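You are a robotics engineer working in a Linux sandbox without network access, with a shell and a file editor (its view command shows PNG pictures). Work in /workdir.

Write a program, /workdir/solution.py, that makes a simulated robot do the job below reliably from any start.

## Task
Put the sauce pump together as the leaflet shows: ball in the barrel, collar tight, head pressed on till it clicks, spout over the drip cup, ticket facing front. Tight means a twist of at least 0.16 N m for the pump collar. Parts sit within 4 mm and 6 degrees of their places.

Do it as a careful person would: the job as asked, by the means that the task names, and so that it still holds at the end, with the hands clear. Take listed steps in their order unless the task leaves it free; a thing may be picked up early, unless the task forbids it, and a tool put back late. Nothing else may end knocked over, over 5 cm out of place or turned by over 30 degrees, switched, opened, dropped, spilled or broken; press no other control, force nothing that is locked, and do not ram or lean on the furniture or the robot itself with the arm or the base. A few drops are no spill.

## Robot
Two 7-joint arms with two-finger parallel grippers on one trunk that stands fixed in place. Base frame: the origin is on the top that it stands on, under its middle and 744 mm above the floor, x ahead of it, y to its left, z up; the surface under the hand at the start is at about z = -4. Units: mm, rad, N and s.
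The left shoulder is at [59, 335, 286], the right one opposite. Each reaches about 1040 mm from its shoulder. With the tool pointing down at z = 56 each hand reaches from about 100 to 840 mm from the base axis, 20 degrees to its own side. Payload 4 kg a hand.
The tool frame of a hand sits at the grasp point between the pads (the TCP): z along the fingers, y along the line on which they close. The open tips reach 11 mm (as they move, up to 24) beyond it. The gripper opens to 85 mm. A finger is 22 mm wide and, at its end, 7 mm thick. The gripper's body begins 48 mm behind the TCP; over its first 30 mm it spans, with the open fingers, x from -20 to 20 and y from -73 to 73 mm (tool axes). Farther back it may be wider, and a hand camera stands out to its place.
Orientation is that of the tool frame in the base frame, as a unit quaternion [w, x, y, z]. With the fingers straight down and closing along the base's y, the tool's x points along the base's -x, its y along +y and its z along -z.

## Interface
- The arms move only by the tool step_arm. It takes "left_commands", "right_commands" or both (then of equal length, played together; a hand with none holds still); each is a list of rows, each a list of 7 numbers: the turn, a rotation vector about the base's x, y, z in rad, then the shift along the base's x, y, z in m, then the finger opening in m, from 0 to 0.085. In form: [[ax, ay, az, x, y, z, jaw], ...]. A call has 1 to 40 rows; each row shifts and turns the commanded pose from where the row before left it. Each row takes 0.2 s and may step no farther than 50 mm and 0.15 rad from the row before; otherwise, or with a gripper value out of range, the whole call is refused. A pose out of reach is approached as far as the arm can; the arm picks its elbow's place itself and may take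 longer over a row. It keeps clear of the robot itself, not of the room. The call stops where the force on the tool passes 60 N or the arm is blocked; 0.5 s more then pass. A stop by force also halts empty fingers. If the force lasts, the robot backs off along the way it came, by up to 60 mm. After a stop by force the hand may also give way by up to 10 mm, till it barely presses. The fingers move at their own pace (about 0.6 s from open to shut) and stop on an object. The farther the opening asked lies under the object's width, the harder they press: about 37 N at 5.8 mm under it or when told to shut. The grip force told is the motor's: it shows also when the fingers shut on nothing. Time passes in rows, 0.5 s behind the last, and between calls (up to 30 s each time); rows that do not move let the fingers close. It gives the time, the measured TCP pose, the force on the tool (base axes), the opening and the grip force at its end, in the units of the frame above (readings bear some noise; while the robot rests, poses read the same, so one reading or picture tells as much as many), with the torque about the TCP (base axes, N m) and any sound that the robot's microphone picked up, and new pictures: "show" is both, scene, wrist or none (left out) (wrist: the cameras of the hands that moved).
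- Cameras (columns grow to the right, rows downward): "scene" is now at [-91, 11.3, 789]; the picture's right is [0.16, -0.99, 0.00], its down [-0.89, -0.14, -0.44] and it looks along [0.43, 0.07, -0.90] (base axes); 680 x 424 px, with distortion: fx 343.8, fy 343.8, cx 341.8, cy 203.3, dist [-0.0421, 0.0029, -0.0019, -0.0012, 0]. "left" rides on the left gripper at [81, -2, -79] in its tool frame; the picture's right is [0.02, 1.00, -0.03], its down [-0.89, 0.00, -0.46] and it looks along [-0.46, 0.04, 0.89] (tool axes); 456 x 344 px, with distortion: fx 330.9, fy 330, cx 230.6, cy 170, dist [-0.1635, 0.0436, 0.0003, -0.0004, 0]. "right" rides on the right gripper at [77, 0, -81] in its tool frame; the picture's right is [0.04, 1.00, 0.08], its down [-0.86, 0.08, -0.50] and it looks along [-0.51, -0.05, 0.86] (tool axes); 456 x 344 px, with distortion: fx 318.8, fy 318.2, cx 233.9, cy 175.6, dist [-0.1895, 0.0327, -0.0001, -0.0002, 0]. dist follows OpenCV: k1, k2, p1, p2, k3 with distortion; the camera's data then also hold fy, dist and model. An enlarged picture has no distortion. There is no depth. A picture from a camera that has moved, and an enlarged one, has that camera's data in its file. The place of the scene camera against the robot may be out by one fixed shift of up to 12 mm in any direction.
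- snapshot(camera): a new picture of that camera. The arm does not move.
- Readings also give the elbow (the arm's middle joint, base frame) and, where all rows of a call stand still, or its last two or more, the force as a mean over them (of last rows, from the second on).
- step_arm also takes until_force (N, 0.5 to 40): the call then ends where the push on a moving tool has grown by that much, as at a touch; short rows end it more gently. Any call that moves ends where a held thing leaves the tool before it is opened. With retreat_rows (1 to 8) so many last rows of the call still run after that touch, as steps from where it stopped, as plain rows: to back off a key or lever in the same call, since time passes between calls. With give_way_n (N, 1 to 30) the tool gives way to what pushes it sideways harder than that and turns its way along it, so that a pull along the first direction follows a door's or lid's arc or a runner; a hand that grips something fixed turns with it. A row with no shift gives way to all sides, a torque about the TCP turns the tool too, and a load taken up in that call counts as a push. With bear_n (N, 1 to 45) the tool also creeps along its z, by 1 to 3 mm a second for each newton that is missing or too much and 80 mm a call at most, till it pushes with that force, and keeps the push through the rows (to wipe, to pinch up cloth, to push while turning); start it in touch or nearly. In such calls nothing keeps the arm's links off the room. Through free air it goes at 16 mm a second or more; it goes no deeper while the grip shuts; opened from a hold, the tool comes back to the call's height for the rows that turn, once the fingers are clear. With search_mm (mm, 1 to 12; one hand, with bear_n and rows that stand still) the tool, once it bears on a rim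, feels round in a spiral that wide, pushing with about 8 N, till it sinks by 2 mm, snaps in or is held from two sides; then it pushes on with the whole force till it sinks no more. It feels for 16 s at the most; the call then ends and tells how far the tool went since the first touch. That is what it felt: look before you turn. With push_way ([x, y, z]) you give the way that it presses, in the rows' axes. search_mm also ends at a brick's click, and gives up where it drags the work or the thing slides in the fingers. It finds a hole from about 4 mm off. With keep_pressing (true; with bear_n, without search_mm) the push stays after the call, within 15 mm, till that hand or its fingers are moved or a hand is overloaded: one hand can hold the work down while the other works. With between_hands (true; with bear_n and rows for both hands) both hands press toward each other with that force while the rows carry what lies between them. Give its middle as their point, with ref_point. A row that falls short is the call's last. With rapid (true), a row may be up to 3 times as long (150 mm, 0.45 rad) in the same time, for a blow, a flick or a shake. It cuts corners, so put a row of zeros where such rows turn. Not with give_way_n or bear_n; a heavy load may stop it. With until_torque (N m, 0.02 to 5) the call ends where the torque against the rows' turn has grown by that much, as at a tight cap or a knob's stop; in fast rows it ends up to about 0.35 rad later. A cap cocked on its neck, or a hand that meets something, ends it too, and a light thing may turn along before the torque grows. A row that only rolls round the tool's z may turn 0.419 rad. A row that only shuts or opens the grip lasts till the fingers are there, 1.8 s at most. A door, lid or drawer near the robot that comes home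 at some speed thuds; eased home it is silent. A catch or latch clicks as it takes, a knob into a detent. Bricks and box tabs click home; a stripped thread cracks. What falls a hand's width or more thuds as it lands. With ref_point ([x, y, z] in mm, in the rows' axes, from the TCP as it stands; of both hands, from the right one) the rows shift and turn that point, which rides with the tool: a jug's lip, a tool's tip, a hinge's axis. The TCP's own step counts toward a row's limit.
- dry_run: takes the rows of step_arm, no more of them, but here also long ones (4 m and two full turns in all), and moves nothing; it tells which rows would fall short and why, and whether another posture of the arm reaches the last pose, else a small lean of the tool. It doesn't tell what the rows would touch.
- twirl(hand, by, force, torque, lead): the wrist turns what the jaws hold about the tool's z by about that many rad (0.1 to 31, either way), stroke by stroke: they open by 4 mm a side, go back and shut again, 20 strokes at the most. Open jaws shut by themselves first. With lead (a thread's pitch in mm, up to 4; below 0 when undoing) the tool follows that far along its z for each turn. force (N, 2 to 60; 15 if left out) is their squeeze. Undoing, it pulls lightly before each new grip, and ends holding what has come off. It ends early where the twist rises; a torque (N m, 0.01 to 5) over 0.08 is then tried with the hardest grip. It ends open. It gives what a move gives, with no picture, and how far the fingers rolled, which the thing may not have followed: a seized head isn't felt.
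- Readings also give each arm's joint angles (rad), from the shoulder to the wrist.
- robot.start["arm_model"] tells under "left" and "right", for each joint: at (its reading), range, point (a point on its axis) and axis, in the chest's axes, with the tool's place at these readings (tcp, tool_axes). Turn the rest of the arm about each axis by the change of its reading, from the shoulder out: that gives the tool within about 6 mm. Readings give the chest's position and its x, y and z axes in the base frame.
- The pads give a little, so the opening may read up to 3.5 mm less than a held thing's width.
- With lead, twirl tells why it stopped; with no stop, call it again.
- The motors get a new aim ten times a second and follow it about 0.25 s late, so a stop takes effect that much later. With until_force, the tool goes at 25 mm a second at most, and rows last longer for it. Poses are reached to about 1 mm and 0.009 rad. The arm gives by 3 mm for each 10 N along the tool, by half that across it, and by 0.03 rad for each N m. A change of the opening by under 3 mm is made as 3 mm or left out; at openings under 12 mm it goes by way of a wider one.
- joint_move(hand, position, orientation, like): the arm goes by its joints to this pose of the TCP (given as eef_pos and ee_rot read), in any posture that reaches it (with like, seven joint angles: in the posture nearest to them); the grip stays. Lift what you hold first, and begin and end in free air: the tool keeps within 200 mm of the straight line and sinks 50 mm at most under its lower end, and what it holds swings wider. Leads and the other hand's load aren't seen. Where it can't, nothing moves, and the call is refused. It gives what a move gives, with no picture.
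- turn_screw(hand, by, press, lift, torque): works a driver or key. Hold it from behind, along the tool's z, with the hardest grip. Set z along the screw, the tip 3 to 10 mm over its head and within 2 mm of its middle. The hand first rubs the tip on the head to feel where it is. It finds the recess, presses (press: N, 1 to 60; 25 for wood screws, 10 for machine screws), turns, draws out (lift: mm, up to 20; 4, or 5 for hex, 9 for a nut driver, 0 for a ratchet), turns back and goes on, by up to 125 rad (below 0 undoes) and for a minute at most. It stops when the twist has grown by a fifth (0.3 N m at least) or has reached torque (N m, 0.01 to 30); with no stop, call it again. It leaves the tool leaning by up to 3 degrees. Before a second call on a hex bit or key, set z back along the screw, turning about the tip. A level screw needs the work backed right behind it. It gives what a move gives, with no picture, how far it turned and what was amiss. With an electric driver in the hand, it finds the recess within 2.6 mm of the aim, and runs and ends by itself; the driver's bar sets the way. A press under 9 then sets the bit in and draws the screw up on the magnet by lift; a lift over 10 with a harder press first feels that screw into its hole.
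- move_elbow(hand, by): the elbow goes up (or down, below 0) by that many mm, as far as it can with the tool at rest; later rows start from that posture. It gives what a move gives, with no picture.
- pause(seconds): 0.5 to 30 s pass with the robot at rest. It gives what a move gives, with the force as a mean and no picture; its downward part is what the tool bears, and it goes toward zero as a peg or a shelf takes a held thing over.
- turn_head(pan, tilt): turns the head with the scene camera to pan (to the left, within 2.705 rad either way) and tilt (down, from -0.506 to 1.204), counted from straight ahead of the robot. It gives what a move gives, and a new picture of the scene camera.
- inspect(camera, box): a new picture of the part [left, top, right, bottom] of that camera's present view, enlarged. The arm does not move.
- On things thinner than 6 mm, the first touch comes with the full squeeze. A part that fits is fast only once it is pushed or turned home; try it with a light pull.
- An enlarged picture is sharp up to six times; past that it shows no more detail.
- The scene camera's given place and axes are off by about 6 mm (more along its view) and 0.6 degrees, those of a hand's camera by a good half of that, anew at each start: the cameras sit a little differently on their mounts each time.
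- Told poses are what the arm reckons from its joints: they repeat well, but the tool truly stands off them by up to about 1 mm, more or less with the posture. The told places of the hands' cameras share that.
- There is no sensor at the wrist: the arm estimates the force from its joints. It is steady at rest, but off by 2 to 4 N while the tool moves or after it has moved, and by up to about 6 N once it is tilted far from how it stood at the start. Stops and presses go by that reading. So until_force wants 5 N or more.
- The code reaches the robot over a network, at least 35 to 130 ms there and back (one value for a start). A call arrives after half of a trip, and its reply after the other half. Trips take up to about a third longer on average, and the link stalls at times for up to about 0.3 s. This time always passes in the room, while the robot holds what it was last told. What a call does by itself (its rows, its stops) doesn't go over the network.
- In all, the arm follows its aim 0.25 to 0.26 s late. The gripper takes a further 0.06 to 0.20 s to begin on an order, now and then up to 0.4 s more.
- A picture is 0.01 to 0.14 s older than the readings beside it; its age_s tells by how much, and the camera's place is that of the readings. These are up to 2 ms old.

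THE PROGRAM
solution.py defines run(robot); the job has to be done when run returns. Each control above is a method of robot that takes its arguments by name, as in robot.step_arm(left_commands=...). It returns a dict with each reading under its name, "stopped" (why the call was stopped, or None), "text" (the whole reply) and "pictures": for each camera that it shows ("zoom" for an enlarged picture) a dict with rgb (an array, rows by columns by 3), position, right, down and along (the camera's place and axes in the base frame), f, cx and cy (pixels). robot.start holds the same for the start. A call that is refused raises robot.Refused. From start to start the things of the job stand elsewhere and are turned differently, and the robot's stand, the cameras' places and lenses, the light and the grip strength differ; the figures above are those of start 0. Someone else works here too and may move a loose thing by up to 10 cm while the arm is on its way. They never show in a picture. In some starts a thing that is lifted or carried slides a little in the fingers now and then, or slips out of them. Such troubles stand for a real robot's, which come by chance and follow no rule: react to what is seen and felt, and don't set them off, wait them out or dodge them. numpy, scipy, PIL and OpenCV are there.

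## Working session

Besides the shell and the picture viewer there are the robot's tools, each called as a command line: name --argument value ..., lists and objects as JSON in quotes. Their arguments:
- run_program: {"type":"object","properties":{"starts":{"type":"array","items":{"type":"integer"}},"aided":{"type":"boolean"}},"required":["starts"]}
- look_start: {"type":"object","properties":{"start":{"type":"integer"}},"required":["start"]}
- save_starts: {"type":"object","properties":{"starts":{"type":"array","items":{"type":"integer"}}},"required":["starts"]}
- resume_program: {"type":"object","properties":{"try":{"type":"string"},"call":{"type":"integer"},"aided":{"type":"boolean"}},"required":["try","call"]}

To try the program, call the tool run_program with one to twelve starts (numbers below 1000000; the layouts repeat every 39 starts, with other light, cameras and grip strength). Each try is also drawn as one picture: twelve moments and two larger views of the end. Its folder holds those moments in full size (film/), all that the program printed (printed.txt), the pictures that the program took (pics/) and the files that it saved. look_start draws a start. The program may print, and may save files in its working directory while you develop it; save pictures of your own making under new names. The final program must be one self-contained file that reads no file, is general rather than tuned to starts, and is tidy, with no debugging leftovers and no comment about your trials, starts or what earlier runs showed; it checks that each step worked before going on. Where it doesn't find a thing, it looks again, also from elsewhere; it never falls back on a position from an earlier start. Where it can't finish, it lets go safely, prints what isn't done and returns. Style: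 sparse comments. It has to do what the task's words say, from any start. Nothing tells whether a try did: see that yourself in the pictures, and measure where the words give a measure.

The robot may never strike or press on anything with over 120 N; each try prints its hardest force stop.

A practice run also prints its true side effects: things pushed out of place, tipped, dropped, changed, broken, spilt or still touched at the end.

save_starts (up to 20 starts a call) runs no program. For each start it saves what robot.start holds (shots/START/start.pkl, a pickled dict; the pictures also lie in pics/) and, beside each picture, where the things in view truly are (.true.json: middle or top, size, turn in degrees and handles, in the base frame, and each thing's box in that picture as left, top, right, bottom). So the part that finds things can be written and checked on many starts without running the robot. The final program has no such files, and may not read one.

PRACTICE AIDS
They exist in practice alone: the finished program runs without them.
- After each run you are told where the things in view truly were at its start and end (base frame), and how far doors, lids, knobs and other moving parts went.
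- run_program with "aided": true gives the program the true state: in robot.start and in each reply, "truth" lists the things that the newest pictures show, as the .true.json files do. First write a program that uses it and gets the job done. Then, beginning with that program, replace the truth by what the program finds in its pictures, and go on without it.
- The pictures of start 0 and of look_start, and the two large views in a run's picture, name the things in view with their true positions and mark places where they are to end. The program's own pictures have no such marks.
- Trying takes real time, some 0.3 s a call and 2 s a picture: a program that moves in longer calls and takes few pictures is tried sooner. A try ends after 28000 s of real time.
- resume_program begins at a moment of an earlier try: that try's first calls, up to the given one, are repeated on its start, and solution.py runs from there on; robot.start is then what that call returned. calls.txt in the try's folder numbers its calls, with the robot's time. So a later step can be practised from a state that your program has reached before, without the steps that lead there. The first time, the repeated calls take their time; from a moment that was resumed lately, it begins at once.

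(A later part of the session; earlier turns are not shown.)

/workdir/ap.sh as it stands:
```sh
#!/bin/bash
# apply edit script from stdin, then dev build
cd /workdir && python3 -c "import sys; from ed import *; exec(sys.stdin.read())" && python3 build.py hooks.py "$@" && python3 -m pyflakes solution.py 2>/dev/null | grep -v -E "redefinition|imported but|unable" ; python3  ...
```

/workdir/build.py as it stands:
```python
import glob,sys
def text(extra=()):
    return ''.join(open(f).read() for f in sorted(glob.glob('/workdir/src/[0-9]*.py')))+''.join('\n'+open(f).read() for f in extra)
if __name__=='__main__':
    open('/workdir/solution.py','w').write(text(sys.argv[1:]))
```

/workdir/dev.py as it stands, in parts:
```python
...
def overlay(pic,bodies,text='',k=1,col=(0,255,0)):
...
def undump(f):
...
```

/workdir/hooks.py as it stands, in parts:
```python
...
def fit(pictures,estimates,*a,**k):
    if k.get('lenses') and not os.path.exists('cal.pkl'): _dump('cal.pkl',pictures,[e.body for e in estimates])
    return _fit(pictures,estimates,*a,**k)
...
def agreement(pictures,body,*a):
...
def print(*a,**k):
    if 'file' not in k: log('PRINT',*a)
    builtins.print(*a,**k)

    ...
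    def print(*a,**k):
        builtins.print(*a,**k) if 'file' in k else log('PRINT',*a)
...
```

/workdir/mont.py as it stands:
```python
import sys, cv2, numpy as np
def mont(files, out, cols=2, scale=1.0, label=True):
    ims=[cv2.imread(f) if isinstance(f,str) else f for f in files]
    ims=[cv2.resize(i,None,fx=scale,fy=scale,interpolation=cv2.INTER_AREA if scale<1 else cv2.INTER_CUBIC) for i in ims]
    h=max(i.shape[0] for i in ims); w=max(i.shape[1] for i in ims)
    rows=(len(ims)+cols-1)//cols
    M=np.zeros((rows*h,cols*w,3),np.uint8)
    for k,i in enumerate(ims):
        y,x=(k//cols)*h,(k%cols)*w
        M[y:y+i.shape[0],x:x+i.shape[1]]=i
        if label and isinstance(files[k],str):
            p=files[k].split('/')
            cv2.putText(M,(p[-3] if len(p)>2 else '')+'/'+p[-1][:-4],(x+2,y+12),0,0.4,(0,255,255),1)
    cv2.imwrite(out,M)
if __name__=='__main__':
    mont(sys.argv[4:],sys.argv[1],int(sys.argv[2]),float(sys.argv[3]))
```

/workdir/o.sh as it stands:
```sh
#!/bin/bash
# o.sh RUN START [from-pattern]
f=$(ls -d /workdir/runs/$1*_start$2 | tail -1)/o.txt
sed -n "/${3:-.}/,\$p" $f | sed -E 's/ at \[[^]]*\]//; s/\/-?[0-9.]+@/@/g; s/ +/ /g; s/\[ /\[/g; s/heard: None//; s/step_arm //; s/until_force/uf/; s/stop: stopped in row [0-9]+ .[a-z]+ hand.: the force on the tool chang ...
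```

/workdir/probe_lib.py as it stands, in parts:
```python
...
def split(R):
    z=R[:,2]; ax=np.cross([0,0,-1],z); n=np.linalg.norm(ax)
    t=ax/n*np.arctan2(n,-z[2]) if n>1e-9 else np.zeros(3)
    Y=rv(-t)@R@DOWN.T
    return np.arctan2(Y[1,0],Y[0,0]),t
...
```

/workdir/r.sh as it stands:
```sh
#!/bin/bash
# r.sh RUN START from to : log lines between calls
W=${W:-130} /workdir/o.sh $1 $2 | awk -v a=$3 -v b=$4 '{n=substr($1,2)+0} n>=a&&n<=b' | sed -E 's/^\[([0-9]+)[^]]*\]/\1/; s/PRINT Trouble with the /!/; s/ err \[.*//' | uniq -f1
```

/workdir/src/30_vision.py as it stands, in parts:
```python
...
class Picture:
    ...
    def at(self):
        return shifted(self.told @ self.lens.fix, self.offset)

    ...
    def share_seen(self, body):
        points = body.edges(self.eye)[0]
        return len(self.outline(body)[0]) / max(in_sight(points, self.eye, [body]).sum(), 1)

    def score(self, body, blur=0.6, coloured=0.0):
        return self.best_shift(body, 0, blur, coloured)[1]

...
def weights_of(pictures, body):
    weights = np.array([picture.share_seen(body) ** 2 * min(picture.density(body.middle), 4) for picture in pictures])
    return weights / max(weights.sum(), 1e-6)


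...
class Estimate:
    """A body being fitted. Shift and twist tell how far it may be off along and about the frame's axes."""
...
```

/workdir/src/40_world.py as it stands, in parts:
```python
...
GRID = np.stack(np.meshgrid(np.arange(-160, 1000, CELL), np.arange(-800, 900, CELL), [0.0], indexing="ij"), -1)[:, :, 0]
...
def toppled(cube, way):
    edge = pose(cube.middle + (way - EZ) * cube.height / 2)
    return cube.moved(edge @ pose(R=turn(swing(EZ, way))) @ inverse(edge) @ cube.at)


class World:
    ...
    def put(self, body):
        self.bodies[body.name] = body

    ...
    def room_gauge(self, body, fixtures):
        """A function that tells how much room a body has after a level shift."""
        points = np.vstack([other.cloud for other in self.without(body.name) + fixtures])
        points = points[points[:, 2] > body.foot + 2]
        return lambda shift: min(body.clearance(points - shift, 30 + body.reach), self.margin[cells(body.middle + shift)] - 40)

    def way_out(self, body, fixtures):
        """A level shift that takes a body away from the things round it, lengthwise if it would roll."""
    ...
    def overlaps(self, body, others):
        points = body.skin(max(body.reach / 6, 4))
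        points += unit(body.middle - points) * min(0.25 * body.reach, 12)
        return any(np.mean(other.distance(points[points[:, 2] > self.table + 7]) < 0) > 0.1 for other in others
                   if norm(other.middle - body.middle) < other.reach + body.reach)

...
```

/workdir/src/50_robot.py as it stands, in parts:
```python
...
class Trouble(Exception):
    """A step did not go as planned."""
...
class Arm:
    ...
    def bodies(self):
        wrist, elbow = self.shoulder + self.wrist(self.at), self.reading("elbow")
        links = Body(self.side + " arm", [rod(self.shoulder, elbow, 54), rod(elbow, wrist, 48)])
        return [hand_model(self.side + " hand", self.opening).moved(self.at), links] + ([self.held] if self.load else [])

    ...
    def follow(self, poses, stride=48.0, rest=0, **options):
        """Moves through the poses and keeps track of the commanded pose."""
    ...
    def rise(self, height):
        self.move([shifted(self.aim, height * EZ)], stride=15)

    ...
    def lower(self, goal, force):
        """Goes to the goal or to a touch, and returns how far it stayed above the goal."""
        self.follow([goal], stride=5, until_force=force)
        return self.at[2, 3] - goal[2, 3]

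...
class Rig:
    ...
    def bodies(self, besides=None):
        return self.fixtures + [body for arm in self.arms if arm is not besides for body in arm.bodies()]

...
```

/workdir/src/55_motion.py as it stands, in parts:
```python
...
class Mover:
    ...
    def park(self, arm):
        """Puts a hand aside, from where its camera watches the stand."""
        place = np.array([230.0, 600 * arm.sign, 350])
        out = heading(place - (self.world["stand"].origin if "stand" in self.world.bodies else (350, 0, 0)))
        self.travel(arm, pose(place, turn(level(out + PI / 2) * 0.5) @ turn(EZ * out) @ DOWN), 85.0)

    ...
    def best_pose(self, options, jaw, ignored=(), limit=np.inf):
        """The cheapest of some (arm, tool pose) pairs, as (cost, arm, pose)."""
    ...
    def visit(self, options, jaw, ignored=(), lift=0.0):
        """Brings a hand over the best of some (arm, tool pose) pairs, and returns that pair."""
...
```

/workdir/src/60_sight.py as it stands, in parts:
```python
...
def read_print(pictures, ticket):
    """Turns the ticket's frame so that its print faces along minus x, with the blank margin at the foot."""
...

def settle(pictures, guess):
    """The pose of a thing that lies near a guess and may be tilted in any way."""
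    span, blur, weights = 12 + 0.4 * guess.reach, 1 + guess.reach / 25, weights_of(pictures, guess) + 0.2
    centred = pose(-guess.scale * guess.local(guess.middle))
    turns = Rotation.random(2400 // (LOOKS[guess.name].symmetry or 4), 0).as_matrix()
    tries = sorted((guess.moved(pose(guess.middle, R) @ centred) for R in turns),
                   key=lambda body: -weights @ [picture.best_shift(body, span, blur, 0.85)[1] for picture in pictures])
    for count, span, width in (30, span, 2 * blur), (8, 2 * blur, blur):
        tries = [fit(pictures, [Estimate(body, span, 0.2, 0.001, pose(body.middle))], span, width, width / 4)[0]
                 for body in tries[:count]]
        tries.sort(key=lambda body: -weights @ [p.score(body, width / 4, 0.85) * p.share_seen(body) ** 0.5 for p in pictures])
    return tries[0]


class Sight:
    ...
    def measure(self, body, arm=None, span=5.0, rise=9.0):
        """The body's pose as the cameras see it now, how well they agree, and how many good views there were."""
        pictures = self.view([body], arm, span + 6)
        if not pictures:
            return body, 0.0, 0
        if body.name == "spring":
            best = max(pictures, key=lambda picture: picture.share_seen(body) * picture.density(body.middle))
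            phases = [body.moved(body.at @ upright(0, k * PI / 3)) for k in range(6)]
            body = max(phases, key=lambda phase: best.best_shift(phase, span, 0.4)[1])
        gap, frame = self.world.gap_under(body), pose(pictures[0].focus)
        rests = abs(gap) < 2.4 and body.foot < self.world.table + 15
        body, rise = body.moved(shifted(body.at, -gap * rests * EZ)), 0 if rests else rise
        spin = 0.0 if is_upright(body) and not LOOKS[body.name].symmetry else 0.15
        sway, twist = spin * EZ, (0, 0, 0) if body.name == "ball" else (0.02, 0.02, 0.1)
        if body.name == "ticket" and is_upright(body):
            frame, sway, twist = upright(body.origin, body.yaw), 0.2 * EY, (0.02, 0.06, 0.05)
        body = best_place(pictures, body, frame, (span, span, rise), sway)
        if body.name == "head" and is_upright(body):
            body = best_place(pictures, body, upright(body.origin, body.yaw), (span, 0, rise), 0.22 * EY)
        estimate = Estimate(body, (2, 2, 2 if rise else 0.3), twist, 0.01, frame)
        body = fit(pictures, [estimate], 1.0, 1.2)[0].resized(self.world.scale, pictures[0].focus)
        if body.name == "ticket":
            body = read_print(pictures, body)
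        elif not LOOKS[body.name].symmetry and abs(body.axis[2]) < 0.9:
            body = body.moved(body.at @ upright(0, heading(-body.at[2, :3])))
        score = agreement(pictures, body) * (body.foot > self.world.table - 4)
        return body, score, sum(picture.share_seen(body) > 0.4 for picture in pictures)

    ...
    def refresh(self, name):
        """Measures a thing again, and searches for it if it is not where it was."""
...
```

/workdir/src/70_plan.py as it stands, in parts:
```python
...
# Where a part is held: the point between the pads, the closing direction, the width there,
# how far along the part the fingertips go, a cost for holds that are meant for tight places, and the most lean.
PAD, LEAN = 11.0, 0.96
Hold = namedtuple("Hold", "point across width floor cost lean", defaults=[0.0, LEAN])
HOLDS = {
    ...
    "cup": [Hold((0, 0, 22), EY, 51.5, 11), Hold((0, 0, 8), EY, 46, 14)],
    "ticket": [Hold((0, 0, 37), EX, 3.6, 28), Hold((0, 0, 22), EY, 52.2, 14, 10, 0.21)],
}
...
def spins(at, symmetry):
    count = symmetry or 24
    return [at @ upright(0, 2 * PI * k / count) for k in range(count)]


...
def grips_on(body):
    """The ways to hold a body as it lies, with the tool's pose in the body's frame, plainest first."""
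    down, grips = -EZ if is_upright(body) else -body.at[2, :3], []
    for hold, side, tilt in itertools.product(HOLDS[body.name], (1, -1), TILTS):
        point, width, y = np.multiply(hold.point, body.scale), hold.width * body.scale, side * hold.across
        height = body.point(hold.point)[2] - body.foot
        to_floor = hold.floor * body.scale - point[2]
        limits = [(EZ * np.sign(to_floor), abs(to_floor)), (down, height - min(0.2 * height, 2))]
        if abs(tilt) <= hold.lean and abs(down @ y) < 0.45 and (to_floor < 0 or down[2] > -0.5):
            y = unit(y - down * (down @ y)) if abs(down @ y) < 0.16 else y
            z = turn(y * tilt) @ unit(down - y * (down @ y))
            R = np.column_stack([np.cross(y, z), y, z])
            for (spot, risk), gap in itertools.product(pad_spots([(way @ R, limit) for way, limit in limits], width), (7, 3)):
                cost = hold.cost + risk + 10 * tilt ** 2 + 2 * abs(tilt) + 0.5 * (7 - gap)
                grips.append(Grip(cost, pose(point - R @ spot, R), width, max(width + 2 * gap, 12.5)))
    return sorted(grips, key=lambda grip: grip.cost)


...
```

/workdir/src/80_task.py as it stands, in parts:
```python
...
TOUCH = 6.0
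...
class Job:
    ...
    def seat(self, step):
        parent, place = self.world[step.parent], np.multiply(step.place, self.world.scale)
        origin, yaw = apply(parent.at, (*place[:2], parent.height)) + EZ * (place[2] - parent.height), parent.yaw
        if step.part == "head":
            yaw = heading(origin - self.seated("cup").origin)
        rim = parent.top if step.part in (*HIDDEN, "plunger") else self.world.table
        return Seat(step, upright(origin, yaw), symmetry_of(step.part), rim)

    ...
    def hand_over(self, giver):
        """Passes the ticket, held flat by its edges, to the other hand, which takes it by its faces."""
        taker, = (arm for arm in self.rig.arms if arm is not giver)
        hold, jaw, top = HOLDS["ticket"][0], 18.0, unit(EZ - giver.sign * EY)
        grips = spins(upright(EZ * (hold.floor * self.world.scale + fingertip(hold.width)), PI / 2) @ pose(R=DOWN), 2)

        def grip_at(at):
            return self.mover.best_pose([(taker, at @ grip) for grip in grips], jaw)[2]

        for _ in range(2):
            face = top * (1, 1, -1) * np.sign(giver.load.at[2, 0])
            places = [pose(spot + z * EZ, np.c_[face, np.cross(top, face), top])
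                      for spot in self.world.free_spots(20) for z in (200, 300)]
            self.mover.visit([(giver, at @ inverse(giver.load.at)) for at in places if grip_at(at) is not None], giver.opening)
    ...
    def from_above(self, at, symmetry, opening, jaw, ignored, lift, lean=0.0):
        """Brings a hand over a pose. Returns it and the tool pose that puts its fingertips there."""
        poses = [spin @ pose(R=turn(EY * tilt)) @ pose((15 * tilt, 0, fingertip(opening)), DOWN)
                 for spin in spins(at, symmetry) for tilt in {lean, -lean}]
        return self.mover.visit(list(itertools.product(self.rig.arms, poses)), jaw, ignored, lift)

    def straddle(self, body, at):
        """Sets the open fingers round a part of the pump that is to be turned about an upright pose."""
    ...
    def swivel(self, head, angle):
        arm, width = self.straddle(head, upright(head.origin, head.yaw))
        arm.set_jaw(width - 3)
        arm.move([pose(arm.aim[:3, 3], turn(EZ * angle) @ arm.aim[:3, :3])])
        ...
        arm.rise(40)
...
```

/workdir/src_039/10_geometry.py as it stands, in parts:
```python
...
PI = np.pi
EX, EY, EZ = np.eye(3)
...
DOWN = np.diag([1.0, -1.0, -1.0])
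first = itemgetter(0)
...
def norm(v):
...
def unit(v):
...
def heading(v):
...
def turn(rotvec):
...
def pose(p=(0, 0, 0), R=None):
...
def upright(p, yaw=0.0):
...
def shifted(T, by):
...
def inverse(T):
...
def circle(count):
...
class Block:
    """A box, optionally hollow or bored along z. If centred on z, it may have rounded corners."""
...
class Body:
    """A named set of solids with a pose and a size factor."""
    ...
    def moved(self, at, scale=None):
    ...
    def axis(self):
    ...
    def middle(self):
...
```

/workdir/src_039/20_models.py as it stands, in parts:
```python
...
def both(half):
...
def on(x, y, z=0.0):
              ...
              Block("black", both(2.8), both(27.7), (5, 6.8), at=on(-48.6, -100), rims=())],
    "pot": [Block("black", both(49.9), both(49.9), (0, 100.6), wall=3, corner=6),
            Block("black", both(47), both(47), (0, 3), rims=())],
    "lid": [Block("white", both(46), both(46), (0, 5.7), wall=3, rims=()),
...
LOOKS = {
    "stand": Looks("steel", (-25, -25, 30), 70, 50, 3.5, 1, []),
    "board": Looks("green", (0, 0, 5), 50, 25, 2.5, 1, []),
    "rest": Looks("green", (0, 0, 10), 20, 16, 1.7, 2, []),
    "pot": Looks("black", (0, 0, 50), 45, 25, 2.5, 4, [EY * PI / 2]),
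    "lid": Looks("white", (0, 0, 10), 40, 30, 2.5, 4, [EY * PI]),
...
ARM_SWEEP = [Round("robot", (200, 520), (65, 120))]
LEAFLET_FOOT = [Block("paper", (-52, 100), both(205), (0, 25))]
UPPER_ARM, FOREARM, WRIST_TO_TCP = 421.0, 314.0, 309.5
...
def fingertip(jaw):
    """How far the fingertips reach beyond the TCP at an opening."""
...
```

View /workdir/v/a.png

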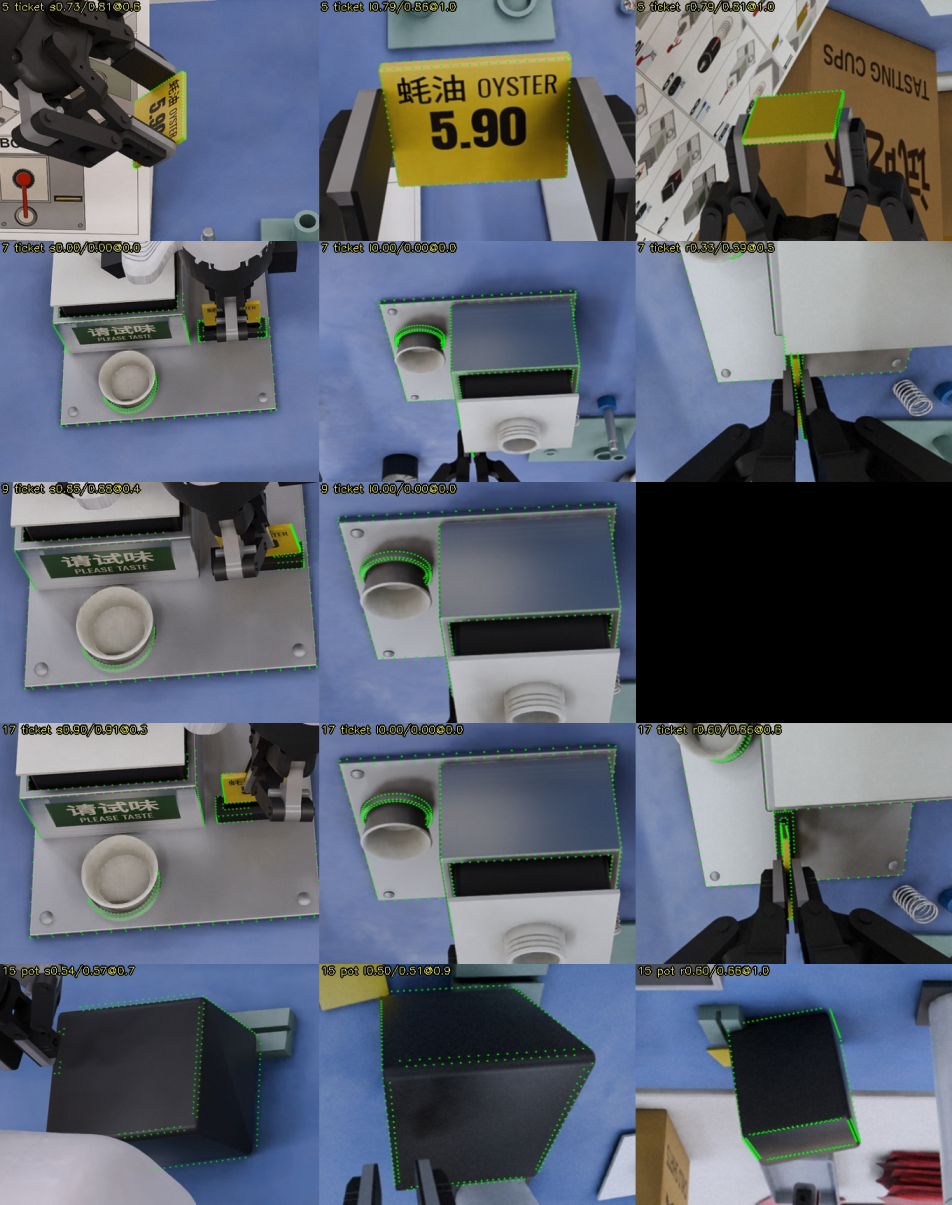

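```bash
cd /workdir && sed -n 168,222p src/10_geometry.py; cat > t37.py <<'EOF'
from dev import *
MOUTH=[Block("black", both(46.9), both(46.9), (100.5, 100.6), rims=(1,))]
def faces(b):
    c=on(0,0,b.height/2)
    return [b.moved(b.at@c@pose(R=turn(v))@inverse(c)) for v in [0*EZ,EX*PI,*circle(4)*PI/2]]
for a in sys.argv[1:]:
    r,s,ns=a.split(':')
    for n in ns.split(','):
        P,B,R,L=undump(f'runs/{r}_start{s}/m/{n}.pkl'); 
        if B[0].name!='pot': continue
        print(a,n,end=' ')
        for f in faces(B[0]):
            for p in P: p.offset=np.zeros(3)
            f=fit(P,[Estimate(f,6,0.15,0.001,pose(f.middle))],6,4)[0]
            w=weights_of(P,f); S=np.array([p.score(f,0.5) for p in P]); m=Body('pot',MOUTH,f.at,f.scale)
            M=[p.score(m,0.4) for p in P if unit(p.eye-m.middle)@m.axis>0.25 and p.share_seen(m)>0.3]
            print(f'| {f.axis[2]:4.1f} {w@S:.2f}',np.round(M,1),end=' ')
        print()
EOF
python3 t37.py 044:79:3,5,7,15,18 040:80:25,26 039:20:3,17 039:21:3,18 039:23:3 039:26:3,19
```

```text
        ring = circle(max(8, int(2 * PI * self.radius.max() / gap)))
        heights = np.linspace(*self.z, int(np.ptp(self.z) / gap) + 2)
        top = [ring * radius + EZ * self.z[1] for radius in np.arange(self.radius[1] - gap, self.bore[1], -gap)]
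        return np.vstack([ring * np.interp(z, self.z, self.radius) + EZ * z for z in heights] + top)


class Coil(Round):
    """A helix of wire. Its core passes the given heights after the given numbers of turns."""

    def __init__(self, paint, radius, wire, turns, heights):
        super().__init__(paint, (0, heights[-1] + wire), radius, radius - 2 * wire)
        run = np.linspace(0, turns[-1], 17 * turns[-1])
        core = np.c_[np.cos(2 * PI * run), np.sin(2 * PI * run)] * (radius - wire)
        self.core, self.wire = np.c_[core, np.interp(run, turns, heights)], wire
        self.veil = Round(paint, self.z + (3 * wire, -3 * wire), self.bore, self.bore - 0.1)

    def edges(self, eye):
        ways = unit(np.gradient(self.core, axis=0))
        aside = unit(np.cross(ways, self.core - eye)) * self.wire
        return [self.core + aside, self.core - aside], [ways, ways]

    def hit(self, origin, ways):
        return self.veil.hit(origin, ways)


class Block:
    """A box, optionally hollow or bored along z. If centred on z, it may have rounded corners."""

    def __init__(self, paint, x, y, z, wall=None, bore=0.0, corner=0.0, at=HERE, rims=(0, 1)):
        self.bore = Round(paint, z, bore) if bore else None
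        self.paint, self.corner, self.at, self.rims = paint, corner, at, rims
        self.low, self.high = np.sort(np.array([x, y, z], float)).T
        self.wall = None if wall is None else np.append(np.ones(2) * wall, 0)

    def edges(self, eye):
        points, ways = [], []
        boxes = [(self.low, self.high)]
        if self.wall is not None:
            boxes.append((self.low + self.wall, self.high - self.wall))
        for index, box in enumerate(boxes if self.rims else ()):
            for axis in range(2 if self.corner or index else 3):
                start, stop = box[0][axis] + self.corner, box[1][axis] - self.corner
                count = int(np.clip((stop - start) // 2, 2, 20))
                run = start + (np.arange(count) + 0.5) / count * (stop - start)
                choices = [(0, 1), (0, 1), self.rims]
                choices[axis] = (0,)
                for ends in itertools.product(*choices):
                    line = np.tile([box[e][k] for k, e in enumerate(ends)], (count, 1))
                    line[:, axis] = run
                    points.append(line)
                    ways.append(np.tile(np.eye(3)[axis], (count, 1)))
        for signs in itertools.product((-1, 1), repeat=2) if self.corner else ():
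            centre = np.r_[signs * (self.high[:2] - self.corner), 0]
            post = Round(self.paint, (self.low[2], self.high[2]), self.corner, rims=())
            for line, way in zip(*post.edges(eye - centre)):
044:79:3,5,7,15,18 3 |  1.0 0.65 [0.3 0.6 0.4] | -1.0 0.64 [] | -0.0 0.74 [0.1] |  0.2 0.64 [] |  0.0 0.74 [0.6] | -0.2 0.65 [] 
044:79:3,5,7,15,18 5 |  1.0 0.63 [0.4 0.6 0.4] | -1.0 0.64 [] | -0.0 0.71 [0.1] |  0.2 0.65 [] |  0.0 0.70 [0.6] | -0.2 0.64 [] 
044:79:3,5,7,15,18 7 |  0.0 0.69 [0.6] | -0.0 0.70 [0.1] |  1.0 0.64 [0.3 0.6 0.4] |  0.2 0.59 [] | -1.0 0.64 [] | -0.2 0.59 [] 
044:79:3,5,7,15,18 15 |  1.0 0.62 [0.5 0.3 0.7] | -1.0 0.63 [] | -0.0 0.66 [0.3 0.3] |  0.2 0.51 [0.4] |  0.0 0.66 [] | -0.2 0.50 [] 
044:79:3,5,7,15,18 18 |  1.0 0.64 [0.2 0.3 0.6] | -1.0 0.64 [] | -0.0 0.62 [0.2 0.3] |  0.2 0.56 [0.4] |  0.0 0.63 [] | -0.2 0.56 [] 
040:80:25,26 25 |  1.0 0.87 [0.8 0.7 0.8] | -1.0 0.87 [] | -0.0 0.60 [0.3] | -0.0 0.71 [] |  0.0 0.63 [0.4] |  0.0 0.70 [0.4 0.8] 
040:80:25,26 26 |  1.0 0.88 [0.8 0.8 0.8] | -1.0 0.87 [] | -0.0 0.71 [0.3] | -0.0 0.71 [] |  0.0 0.72 [] |  0.0 0.71 [0.5 0.7] 
039:20:3,17 3 |  1.0 0.92 [0.7 0.8] | -1.0 0.92 [] |  0.0 0.54 [0.5 0.3] | -0.0 0.65 [] | -0.0 0.54 [0.2] |  0.0 0.65 [0.5 0.6 0.7] 
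039:20:3,17 17 |  1.0 0.80 [0.8 0.8 0.7] | -1.0 0.82 [] |  0.0 0.71 [0.5] |  0.0 0.74 [0.5] | -0.0 0.71 [] | -0.0 0.74 [] 
039:21:3,18 3 |  1.0 0.85 [0.6 0.8] | -1.0 0.85 [] | -0.0 0.66 [] | -0.0 0.64 [] |  0.0 0.65 [0.5 0.6] |  0.0 0.64 [0.5 0.6] 
039:21:3,18 18 |  1.0 0.85 [0.8 0.8 0.7] | -1.0 0.84 [] |  0.0 0.71 [0.6 0.5] | -0.0 0.70 [] | -0.0 0.71 [] |  0.0 0.70 [0.5] 
039:23:3 3 |  1.0 0.93 [0.8 0.8 0.8] | -1.0 0.93 [] |  0.0 0.63 [0.4] | -0.0 0.69 [] | -0.0 0.64 [0.4] |  0.0 0.70 [0.6 0.6] 
039:26:3,19 3 |  1.0 0.87 [0.8 0.8 0.7] | -1.0 0.87 [] | -0.0 0.63 [] | -0.0 0.53 [0.2] | -0.0 0.64 [0.5 0.3] |  0.0 0.52 [0.4] 
039:26:3,19 19 |  1.0 0.82 [0.8 0.8 0.8] | -1.0 0.86 [] | -0.0 0.72 [] |  0.0 0.78 [0.2] |  0.0 0.72 [0.5] | -0.0 0.78 [] 
```

```bash
cd /workdir && ./ap.sh <<'EOF'
sub('20','''    "pot": [Block("black", both(49.9), both(49.9), (0, 100.6), wall=3, corner=6),
            Block("black", both(47), both(47), (0, 3), rims=())],''','''    "pot": [Block("black", both(49.9), both(49.9), (3, 100.6), wall=3, corner=6, rims=(1,)),
            Block("black", both(49.9), both(49.9), (0, 3), corner=6, rims=(0,))],''')
sub('t37.py',"for f in faces(B[0]):","res=[]\n        for f in faces(B[0]):")
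sub('t37.py',"        print()","""            res.append((w@S,f))
        print()
        if s=='79': ims.append(np.hstack([cv2.resize(np.clip(overlay(p,[max(res,key=first)[1]]).astype(float)*2.5,0,255).astype(np.uint8),(400,300),interpolation=cv2.INTER_AREA) for p in P]))
cv2.imwrite('v/a.png',np.vstack(ims))""")
sub('t37.py',"for a in sys.argv[1:]:","ims=[]\nfor a in sys.argv[1:]:")
EOF
python3 t37.py 044:79:5,15,18 040:80:25,26 039:20:3,17 039:21:3 039:26:3,19
```

```text
044:79:5,15,18 5 |  1.0 0.64 [0.3 0.6 0.4] | -1.0 0.72 [] |  0.0 0.74 [0.3] |  0.2 0.65 [] |  0.0 0.77 [0.6] | -0.2 0.60 [] 
044:79:5,15,18 15 |  1.0 0.60 [0.5 0.3 0.7] | -1.0 0.67 [] | -0.0 0.66 [0.3 0.3] |  0.2 0.52 [0.4] |  0.0 0.76 [] | -0.2 0.56 [] 
044:79:5,15,18 18 |  1.0 0.64 [0.2 0.3 0.6] | -1.0 0.73 [] | -0.0 0.62 [0.2 0.3] |  0.2 0.55 [0.4] |  0.0 0.76 [] | -0.2 0.60 [] 
040:80:25,26 25 |  1.0 0.87 [0.8 0.7 0.8] | -1.0 0.88 [] | -0.0 0.66 [0.3] | -0.0 0.75 [] |  0.0 0.63 [0.4] |  0.0 0.69 [0.4 0.8] 
040:80:25,26 26 |  1.0 0.87 [0.8 0.8 0.8] | -1.0 0.86 [] | -0.0 0.71 [0.3] | -0.0 0.74 [] | -0.0 0.67 [] |  0.0 0.67 [0.6 0.6] 
039:20:3,17 3 |  1.0 0.92 [0.7 0.8] | -1.0 0.91 [] |  0.0 0.57 [0.5 0.4] | -0.0 0.62 [] | -0.0 0.54 [0.2] |  0.0 0.63 [0.5 0.6 0.7] 
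039:20:3,17 17 |  1.0 0.81 [0.8 0.8 0.7] | -1.0 0.75 [] |  0.1 0.70 [0.6] |  0.0 0.74 [0.4] | -0.1 0.70 [] | -0.0 0.78 [] 
039:21:3 3 |  1.0 0.85 [0.6 0.8] | -1.0 0.85 [] |  0.0 0.68 [] | -0.0 0.67 [] |  0.0 0.66 [0.5 0.6] |  0.0 0.61 [0.6 0.6] 
039:26:3,19 3 |  1.0 0.87 [0.8 0.8 0.7] | -1.0 0.84 [] | -0.0 0.68 [] | -0.0 0.57 [0.3] |  0.0 0.64 [0.6 0.3] |  0.0 0.58 [0.4] 
039:26:3,19 19 |  1.0 0.82 [0.8 0.8 0.8] | -1.0 0.79 [] | -0.0 0.74 [] |  0.0 0.77 [0.3] |  0.0 0.71 [0.6] | -0.0 0.79 [] 
```

View /workdir/v/a.png

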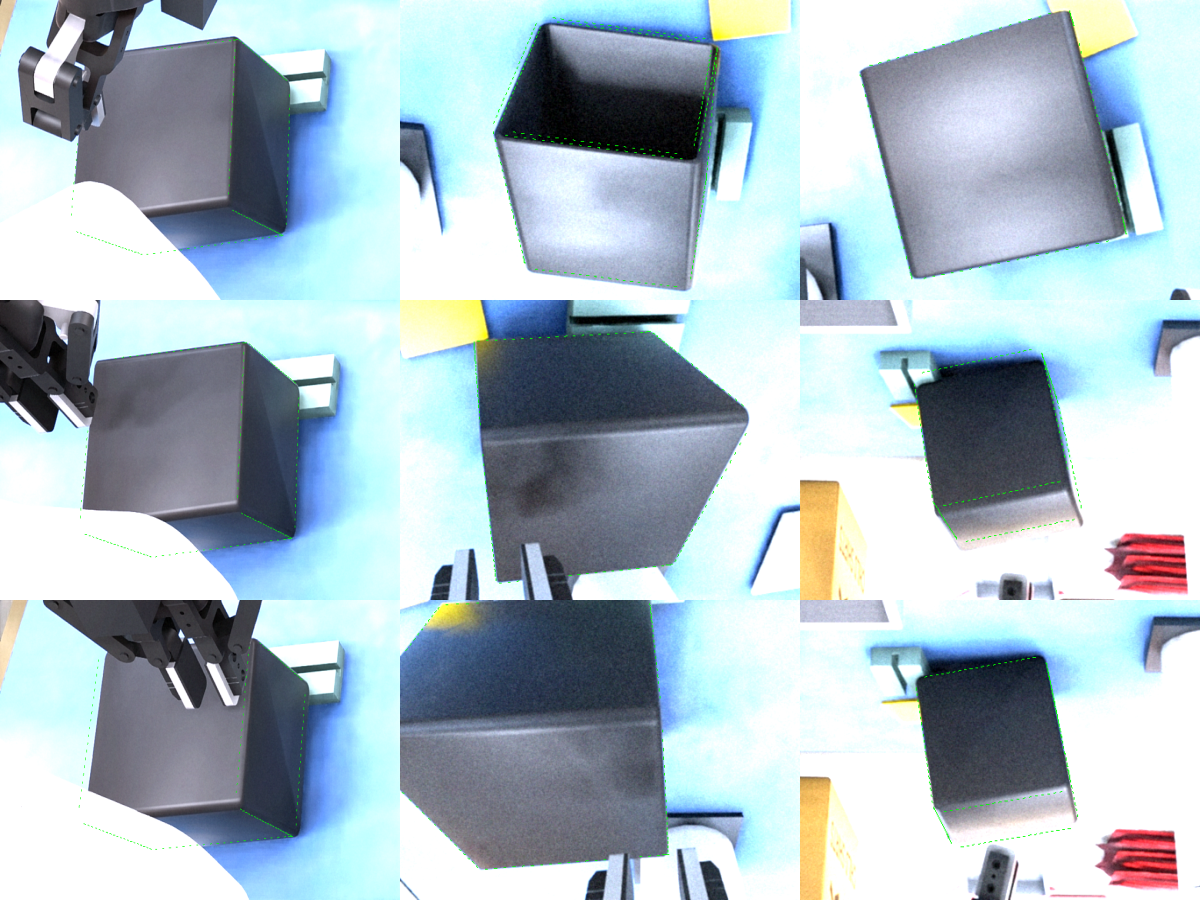

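```bash
cd /workdir; for d in runs/03[789]_*; do echo -n "${d##*t}:$(grep 'plan ticket' $d/o.txt | head -1 | grep -o 'tilt [0-9]*' | cut -c6-)/$(grep -B1 slide $d/o.txt | grep 'm[0-9]* ticket' | head -1 | grep -o ' s[-0-9./]*@[0-9.]*' | sed 's/.*@//') "; done; echo; grep -n "find_mouth\|POT_RIM" src/* | head -3; ./ap.sh <<'EOF'
sub('20','''LEAFLET_FOOT =''','''POT_RIM = [Block("black", both(46.9), both(46.9), (100.5, 100.6), rims=(1,))]
LEAFLET_FOOT =''')
sub('60','''def settle(pictures, guess):''','''def find_mouth(pictures, pot):
    """Turns the pot, a cube from outside, so that its open face is where the pictures show an inner rim."""

    def openness(body):
        rim = Body(body.name, POT_RIM, body.at, body.scale)
        return np.mean([picture.score(rim, 0.4) - 0.55 for picture in pictures
                        if unit(picture.eye - rim.middle) @ rim.axis > 0.25 and picture.share_seen(rim) > 0.3] or 0)

    def fitted(body):
        body, = fit(pictures, [Estimate(body, 6, 0.15, 0.001, pose(body.middle))], 6, 4)
        return agreement(pictures, body) + openness(body) / 4 + 0.03 * (body.axis @ pot.axis > 0.7), body

    if openness(pot) > 0.1:
        return pot
    centre, turns = on(0, 0, pot.height / 2), [0 * EX, EX * PI, *circle(4) * PI / 2]
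    _, best = max((fitted(pot.moved(pot.at @ centre @ pose(R=turn(way)) @ inverse(centre))) for way in turns), key=first)
    return fitted(best)[1]


def settle(pictures, guess):''')
sub('60','''            body = read_print(pictures, body)
        elif not''','''            body = read_print(pictures, body)
        elif body.name == "pot":
            body = find_mouth(pictures, body)
        elif not''')
sub('70','''a cost for holds that are meant for tight places, and the most lean.''','''a cost for holds that are meant for tight places, and the range of the hand's lean.''')
sub('70','defaults=[0.0, LEAN]','defaults=[0.0, (0, LEAN)]')
sub('70','''Hold((0, 0, 37), EX, 3.6, 28), Hold((0, 0, 22), EY, 52.2, 14, 10, 0.21)''','''Hold((0, 0, 37), EX, 3.6, 28, 0, (0.21, LEAN)), Hold((0, 0, 22), EY, 52.2, 14, 10, (0, 0.21))''')
sub('70','abs(tilt) <= hold.lean and','hold.lean[0] <= abs(tilt) <= hold.lean[1] and')
sub('80','''        grips = spins(upright(EZ * (hold.floor * self.world.scale + fingertip(hold.width)), PI / 2) @ pose(R=DOWN), 2)
''','''        tips = pose(EZ * (hold.floor + 2) * self.world.scale, turn(EX * hold.lean[0]) @ turn(EZ * PI / 2))
        grips = spins(tips @ pose(EZ * fingertip(hold.width), DOWN), 2)
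''')
EOF
```

```text
10:/ 12:/ 15:/ 3:0/0.3 4:6/0.8 6:6/0.6 7:1/0.4 8:4/0.6 10:/ 12:0/0.3 15:0/0.3 16:25/0.6 17:12/0.5 18:/0.7 19:24/0.4 4:6/0.6 20:11/0.3 21:5/0.5 22:37/0.4 23:7/0.2 24:0/0.3 25:6/0.6 26:2/0.4 49:24/0.4 
```

resume_program --try "040_start79" --call 134 --aided true

```text
start 79: the program ran to its end; ended at 240 s after 133 calls; force stops 0; side effects: none; picture: runs/046_start79/film.png
truly, at the start (base frame, mm): square sauce pot middle [314.0, 216.0, 46.0], turned 136.0 degrees; sauce pot lid middle [114.0, 125.0, 8.0], turned 12.0 degrees; pump barrel middle [425.0, -206.0, 66.0], turned -109.0 degrees; valve ball middle [353.0, -202.0, 6.0], turned -14.0 degrees; pump spring middle [180.0, -37.0, 11.0], turned 175.0 degrees; pump plunger middle [474.0, -156.0, 28.0], turned 34.0 degrees; drip cup middle [168.0, -321.0, 7.0], turned -82.0 degrees; oyster sauce ticket middle [304.0, 388.0, 22.0], turned 96.0 degrees; pump collar middle [132.0, -93.0, 10.0], turned 0.0 degrees; pump head middle [356.0, -362.0, 7.0], turned -65.0 degrees; leaflet middle [524.0, 98.0, 125.0], turned -88.0 degrees; draining board middle [375.0, -206.0, 16.0], turned -86.0 degrees; tasting cups carton middle [624.0, -438.0, 96.0], turned -95.0 degrees
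truly, at the end (base frame, mm): square sauce pot middle [235.0, 420.0, 54.0], turned 7.0 degrees; sauce pot lid middle [114.0, 125.0, 8.0], turned 12.0 degrees; pump barrel middle [425.0, -206.0, 66.0], turned -109.0 degrees; valve ball middle [353.0, -202.0, 6.0], turned -14.0 degrees; pump spring middle [180.0, -37.0, 11.0], turned 175.0 degrees; pump plunger middle [474.0, -156.0, 28.0], turned 34.0 degrees; drip cup middle [168.0, -321.0, 7.0], turned -82.0 degrees; oyster sauce ticket middle [301.0, 504.0, -4.0], turned 106.0 degrees; pump collar middle [132.0, -93.0, 10.0], turned 0.0 degrees; pump head middle [356.0, -362.0, 7.0], turned -65.0 degrees; ticket rest middle [304.0, 388.0, 2.0], turned -84.0 degrees; child shirts carton middle [467.0, 853.0, 100.0], turned -89.0 degrees; tasting cups carton middle [574.0, 461.0, 96.0], turned -91.0 degrees
```

resume_program --try "040_start94" --call 743 --aided true

```text
start 94: the program ran to its end; ended at 1159 s after 106 calls; force stops 0; side effects: pump lid was dropped, not set down; picture: runs/047_start94/film.png
truly, at the start (base frame, mm): square sauce pot middle [305.0, 122.0, 42.0], turned -56.0 degrees; sauce pot lid middle [-11.0, 137.0, 6.0], turned 69.0 degrees; pump barrel middle [376.0, -289.0, 62.0], turned -131.0 degrees; pump spring middle [92.0, -159.0, 9.0], turned 142.0 degrees; pump plunger middle [286.0, -133.0, 31.0], turned 57.0 degrees; drip cup middle [155.0, -274.0, 5.0], turned -99.0 degrees; oyster sauce ticket middle [243.0, 287.0, 20.0], turned 48.0 degrees; pump collar middle [154.0, -375.0, 7.0], turned -6.0 degrees; pump head middle [251.0, -462.0, 5.0], turned -79.0 degrees; tasting cups carton middle [498.0, -541.0, 92.0], turned -119.0 degrees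; leaflet middle [559.0, -15.0, 119.0], turned -99.0 degrees; draining board middle [326.0, -342.0, 14.0], turned -82.0 degrees
truly, at the end (base frame, mm): square sauce pot middle [304.0, -58.0, 48.0], turned -4.0 degrees; sauce pot lid middle [303.0, -59.0, 106.0], turned 86.0 degrees; pump barrel middle [303.0, -59.0, 72.0], turned 150.0 degrees; pump spring middle [284.0, -97.0, 112.0], turned 124.0 degrees; pump plunger middle [286.0, -133.0, 31.0], turned 57.0 degrees; drip cup middle [209.0, -51.0, 11.0], turned 22.0 degrees; oyster sauce ticket middle [248.0, -151.0, 22.0], turned -94.0 degrees; pump collar middle [154.0, -375.0, 7.0], turned -6.0 degrees; pump head middle [251.0, -462.0, 5.0], turned -79.0 degrees; tasting cups carton middle [498.0, -541.0, 92.0], turned -119.0 degrees; child shirts carton middle [521.0, 742.0, 90.0], turned -96.0 degrees; draining board middle [326.0, -342.0, 14.0], turned -82.0 degrees
```

```bash
cd /workdir && ./r.sh 046 79 130 900 | grep -v " m[0-9]* \| push" | cut -c1-150 | head -40; echo; ./r.sh 047 94 740 1500 | grep -v " m[0-9]* " | cut -c1-150 | head -30
```

```text
134 STEP pot
160 miss pot 451.7 -47.3 89.4
225 plan pot 0.0r NONE
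228 !pot: neither hand can get there.
228 miss pot 451.3 -47.6 89.4
237 plan pot 0.0r NONE
240 !pot: neither hand can get there.
240 miss pot 451.4 -47.3 89.4
249 plan pot 0.0r NONE
252 !pot: neither hand can get there.
252 miss pot 451.3 -47.7 89.4
261 plan pot 0.0r NONE
264 !pot: neither hand can get there.
264 FAIL pot the pot could not be put in its place
266 END maxrss 306 cpu 29

743 STEP ticket
768 miss ticket 479.5 -49.0 106.4
771 plan ticket 0.0r NONE
771 plan ticket 0.0r left cost 12.6 grip 11.6 tilt 0 roll -1.0
779 left {'uf': 6.0} pos [440.9, 272.3, 9.5] F [0.3, -0.7, 1.3] open 66.1 TOUCH 
780 left {'uf': 8.0} pos [440.9, 272.3, 12.9] F [1.4, -1.7, -1.2] open 66.1 stop: 
796 right {'uf': 8.0} pos [390.0, 31.3, 231.9] F [-0.6, 0.4, 0.8] open 17.9 stop: 
799 plan ticket 0.3r left cost 10.2 grip 1.3 tilt 1 roll -0.6
806 right {'uf': 6.0} pos [356.8, 111.9, 51.5] F [2.1, -1.4, 0.4] open 3.4 stop: 
811 miss ticket 284.7 -1.7 26.2
815 plan ticket 0.4r left cost 11.5 grip 1.3 tilt 11 roll -0.5
824 plan ticket 0.3r left cost 9.7 grip 1.3 tilt 12 roll -0.5
830 left {'uf': 8.0} pos [357.3, 110.3, 47.4] F [1.6, 0.4, 2.0] open 17.9 stop: 
837 slide [0.6 -0. 1.3] [0. -0. 0.1]
839 left {'uf': 6.0} pos [248.1, -154.3, 55.6] F [1.2, 0.2, 3.4] open 3.4 TOUCH 
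839 GAP 0.9611240950631625
844 miss ticket 0.9 0.0 0.4
848 END maxrss 293 cpu 10
```

```bash
cd /workdir && grep -c "put_fingers_on" src/80_task.py; ./ap.sh <<'EOF'
cut('80','    def from_above(','    def straddle(','''    def from_above(self, at, symmetry, opening, jaw, ignored, lift):
        """Brings a hand straight over a pose. Returns it and the tool pose that puts its fingertips there."""
        poses = [spin @ pose(EZ * fingertip(opening), DOWN) for spin in spins(at, symmetry)]
        return self.mover.visit(list(itertools.product(self.rig.arms, poses)), jaw, ignored, lift)

''')
cut('80','    def drag(','    def swivel(','''    def put_fingers_on(self, body, places, way):
        """Sets shut fingertips on a body, if a hand can go on a given way from one of the places. Returns that hand."""
        poses = [at @ pose(EZ * fingertip(0), DOWN) for at in places]
        options = [(arm, T) for arm, T in itertools.product(self.rig.arms, poses)
                   if all(self.mover.best_pose([(arm, shifted(T, share * way))], 0, [body.name])[1] for share in (0, 1, 0.5))]
        if not options:
            return None
        arm, T = self.mover.visit(options, 0, [body.name], 15)
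        arm.lower(shifted(T, EZ * (body.foot - body.top)), TOUCH)
        return arm

    def drag(self, body):
        """Tries to slide a part under the fingertips to where there is more room round it."""
        places = spins(pose((*body.middle[:2], body.top)), 12)
        for way, leans in itertools.product(self.world.ways_out(body, self.rig.fixtures), ([0], both(0.45))):
            leaning = [at @ pose(R=turn(EY * lean)) @ on(15 * lean, 0) for at in places for lean in leans]
            if arm := self.put_fingers_on(body, leaning, way):
                arm.follow([shifted(arm.aim, way)], stride=3, bear_n=TOUCH, push_way=[0, 0, -1])
                self.world.put(body.moved(shifted(body.at, way)))
                return arm
        return None

    def topple(self, pot):
        """Tries to tip a fallen pot toward standing, over a lower edge, with the fingertips on the edge above it."""
        for way in self.world.ways_over(pot, self.rig.fixtures):
            edge = upright((*(pot.middle + way * pot.height / 2)[:2], pot.top), heading(way))
            arc = [pot.height * (np.sin(angle) * way + (np.cos(angle) - 1) * EZ) for angle in np.arange(1, 11) / 10]
            if arm := self.put_fingers_on(pot, spins(edge, 2), arc[-1] + 45 * way):
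                arm.follow([shifted(arm.aim, shift) for shift in arc], stride=4, bear_n=TOUCH)
                arm.lower(shifted(arm.aim, 45 * way), 2 * TOUCH)
                self.world.put(toppled(pot, way))
                return arm
        return None

    def make_room(self, body):
        """Shifts a part that cannot be gripped as it lies."""
        arm = body.name == "pot" and body.axis[2] < 0.3 and self.topple(body) or self.drag(body)
        if not arm:
            raise Trouble(f"no hand can get at the {body.name}")
        arm.rise(body.top + 20 - arm.bodies()[0].foot)
        self.mover.park(arm)
        self.sight.refresh(body.name)

''')
cut('40','    def way_out(','    def overlaps(','''    def ways_out(self, body, fixtures):
        """Level shifts that take a body away from the things round it, lengthwise if it would roll. Best first."""
        room, rolls = self.room_gauge(body, fixtures), not LOOKS[body.name].symmetry and abs(body.axis[2]) < 0.7
        choices, least = [], min(room(0) - 2, 0)
        for way in circle(2 if rolls else 24) @ turn(EZ * heading(body.axis)).T:
            shifts = np.arange(10, 150, 10)[:, None] * way
            rooms = np.array([room(shift) for shift in shifts])
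            squeeze = np.maximum(least - np.minimum.accumulate(rooms), 0)
            merits = rooms - 20 * squeeze - 0.2 * norm(shifts) - 0.2 * norm(body.middle + shifts - CENTRE)
            choices.append(max(zip(merits[2:], shifts[2:]), key=first))
        return [shift for _, shift in sorted(choices, key=first, reverse=True)[:8]]

    def ways_over(self, pot, fixtures):
        """The level ways in which a fallen pot has room to be tipped toward standing. Best first."""
        room = self.room_gauge(pot, fixtures)
        ways = unit((-pot.axis[None] if pot.axis[2] > -0.7 else circle(4) @ pot.at[:3, :3].T) * (1, 1, 0))
        return sorted((way for way in ways if min(room(100 * way), room(130 * way)) > 0), key=lambda way: -room(220 * way))

''')
sub('40','awkward = norm(GRID - (350, 0, 0))','awkward = norm(GRID - CENTRE)')
sub('40','CELL = 2.0\n','CELL, CENTRE = 2.0, (350, 0, 0)\n')
sub('80','self.hand_over(arm), seat)','self.hand_over(arm, seat), seat)')
sub('80','def hand_over(self, giver):','def hand_over(self, giver, seat):')
sub('80','''DOWN), 2)

        def grip_at''','''DOWN), 2)
        grips = [grip for grip in grips if self.mover.best_pose(seat.options(taker, grip, hold.width), jaw)[1]] or grips

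        def grip_at''')
EOF
```

```text
0
```

resume_program --try "040_start79" --call 134 --aided true

```text
start 79: the program ran to its end; ended at 321 s after 184 calls; force stops 0; side effects: none; picture: runs/048_start79/film.png
truly, at the start (base frame, mm): square sauce pot middle [314.0, 216.0, 46.0], turned 136.0 degrees; sauce pot lid middle [114.0, 125.0, 8.0], turned 12.0 degrees; pump barrel middle [425.0, -206.0, 66.0], turned -109.0 degrees; valve ball middle [353.0, -202.0, 6.0], turned -14.0 degrees; pump spring middle [180.0, -37.0, 11.0], turned 175.0 degrees; pump plunger middle [474.0, -156.0, 28.0], turned 34.0 degrees; drip cup middle [168.0, -321.0, 7.0], turned -82.0 degrees; oyster sauce ticket middle [304.0, 388.0, 22.0], turned 96.0 degrees; pump collar middle [132.0, -93.0, 10.0], turned 0.0 degrees; pump head middle [356.0, -362.0, 7.0], turned -65.0 degrees; leaflet middle [524.0, 98.0, 125.0], turned -88.0 degrees; draining board middle [375.0, -206.0, 16.0], turned -86.0 degrees; tasting cups carton middle [624.0, -438.0, 96.0], turned -95.0 degrees
truly, at the end (base frame, mm): square sauce pot middle [208.0, 394.0, 45.0], turned -83.0 degrees; sauce pot lid middle [114.0, 125.0, 8.0], turned 12.0 degrees; pump barrel middle [425.0, -206.0, 66.0], turned -109.0 degrees; valve ball middle [353.0, -202.0, 6.0], turned -14.0 degrees; pump spring middle [180.0, -37.0, 11.0], turned 175.0 degrees; pump plunger middle [474.0, -156.0, 28.0], turned 34.0 degrees; drip cup middle [168.0, -321.0, 7.0], turned -82.0 degrees; oyster sauce ticket middle [301.0, 504.0, -4.0], turned 106.0 degrees; pump collar middle [132.0, -93.0, 10.0], turned 0.0 degrees; pump head middle [356.0, -362.0, 7.0], turned -65.0 degrees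; ticket rest middle [305.0, 388.0, 2.0], turned -84.0 degrees; child shirts carton middle [467.0, 853.0, 100.0], turned -89.0 degrees
```

resume_program --try "040_start97" --call 207 --aided true

```text
start 97: the program ran to its end; ended at 516 s after 297 calls; force stops 0; side effects: none; picture: runs/049_start97/film.png
truly, at the start (base frame, mm): square sauce pot middle [356.0, 499.0, 46.0], turned -153.0 degrees; sauce pot lid middle [205.0, 279.0, 11.0], turned -61.0 degrees; pump barrel middle [426.0, -112.0, 65.0], turned 159.0 degrees; valve ball middle [347.0, -133.0, 9.0], turned 66.0 degrees; pump spring middle [355.0, -18.0, 14.0], turned 153.0 degrees; pump plunger middle [401.0, -21.0, 30.0], turned -53.0 degrees; drip cup middle [243.0, -65.0, 9.0], turned -54.0 degrees; oyster sauce ticket middle [185.0, 445.0, 24.0], turned 91.0 degrees; pump collar middle [144.0, -192.0, 12.0], turned 13.0 degrees; pump head middle [209.0, -293.0, 10.0], turned 111.0 degrees; leaflet middle [524.0, 216.0, 120.0], turned -91.0 degrees; draining board middle [386.0, -129.0, 18.0], turned -91.0 degrees; tasting cups carton middle [586.0, -330.0, 102.0], turned -89.0 degrees; tasting cups carton middle [494.0, 588.0, 102.0], turned -65.0 degrees; ticket rest middle [185.0, 445.0, 4.0], turned -89.0 degrees
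truly, at the end (base frame, mm): square sauce pot middle [277.0, 132.0, 52.0], turned -86.0 degrees; sauce pot lid middle [278.0, 133.0, 109.0], turned -86.0 degrees; pump barrel middle [490.0, -362.0, 11.0], turned -9.0 degrees; pump spring middle [355.0, -18.0, 14.0], turned 153.0 degrees; pump plunger middle [401.0, -21.0, 30.0], turned -53.0 degrees; drip cup middle [242.0, -64.0, 9.0], turned -53.0 degrees; oyster sauce ticket middle [185.0, 445.0, 24.0], turned 91.0 degrees; pump collar middle [144.0, -192.0, 12.0], turned 13.0 degrees; pump head middle [209.0, -293.0, 10.0], turned 111.0 degrees; tasting cups carton middle [494.0, 588.0, 102.0], turned -65.0 degrees; ticket rest middle [185.0, 445.0, 4.0], turned -89.0 degrees
```

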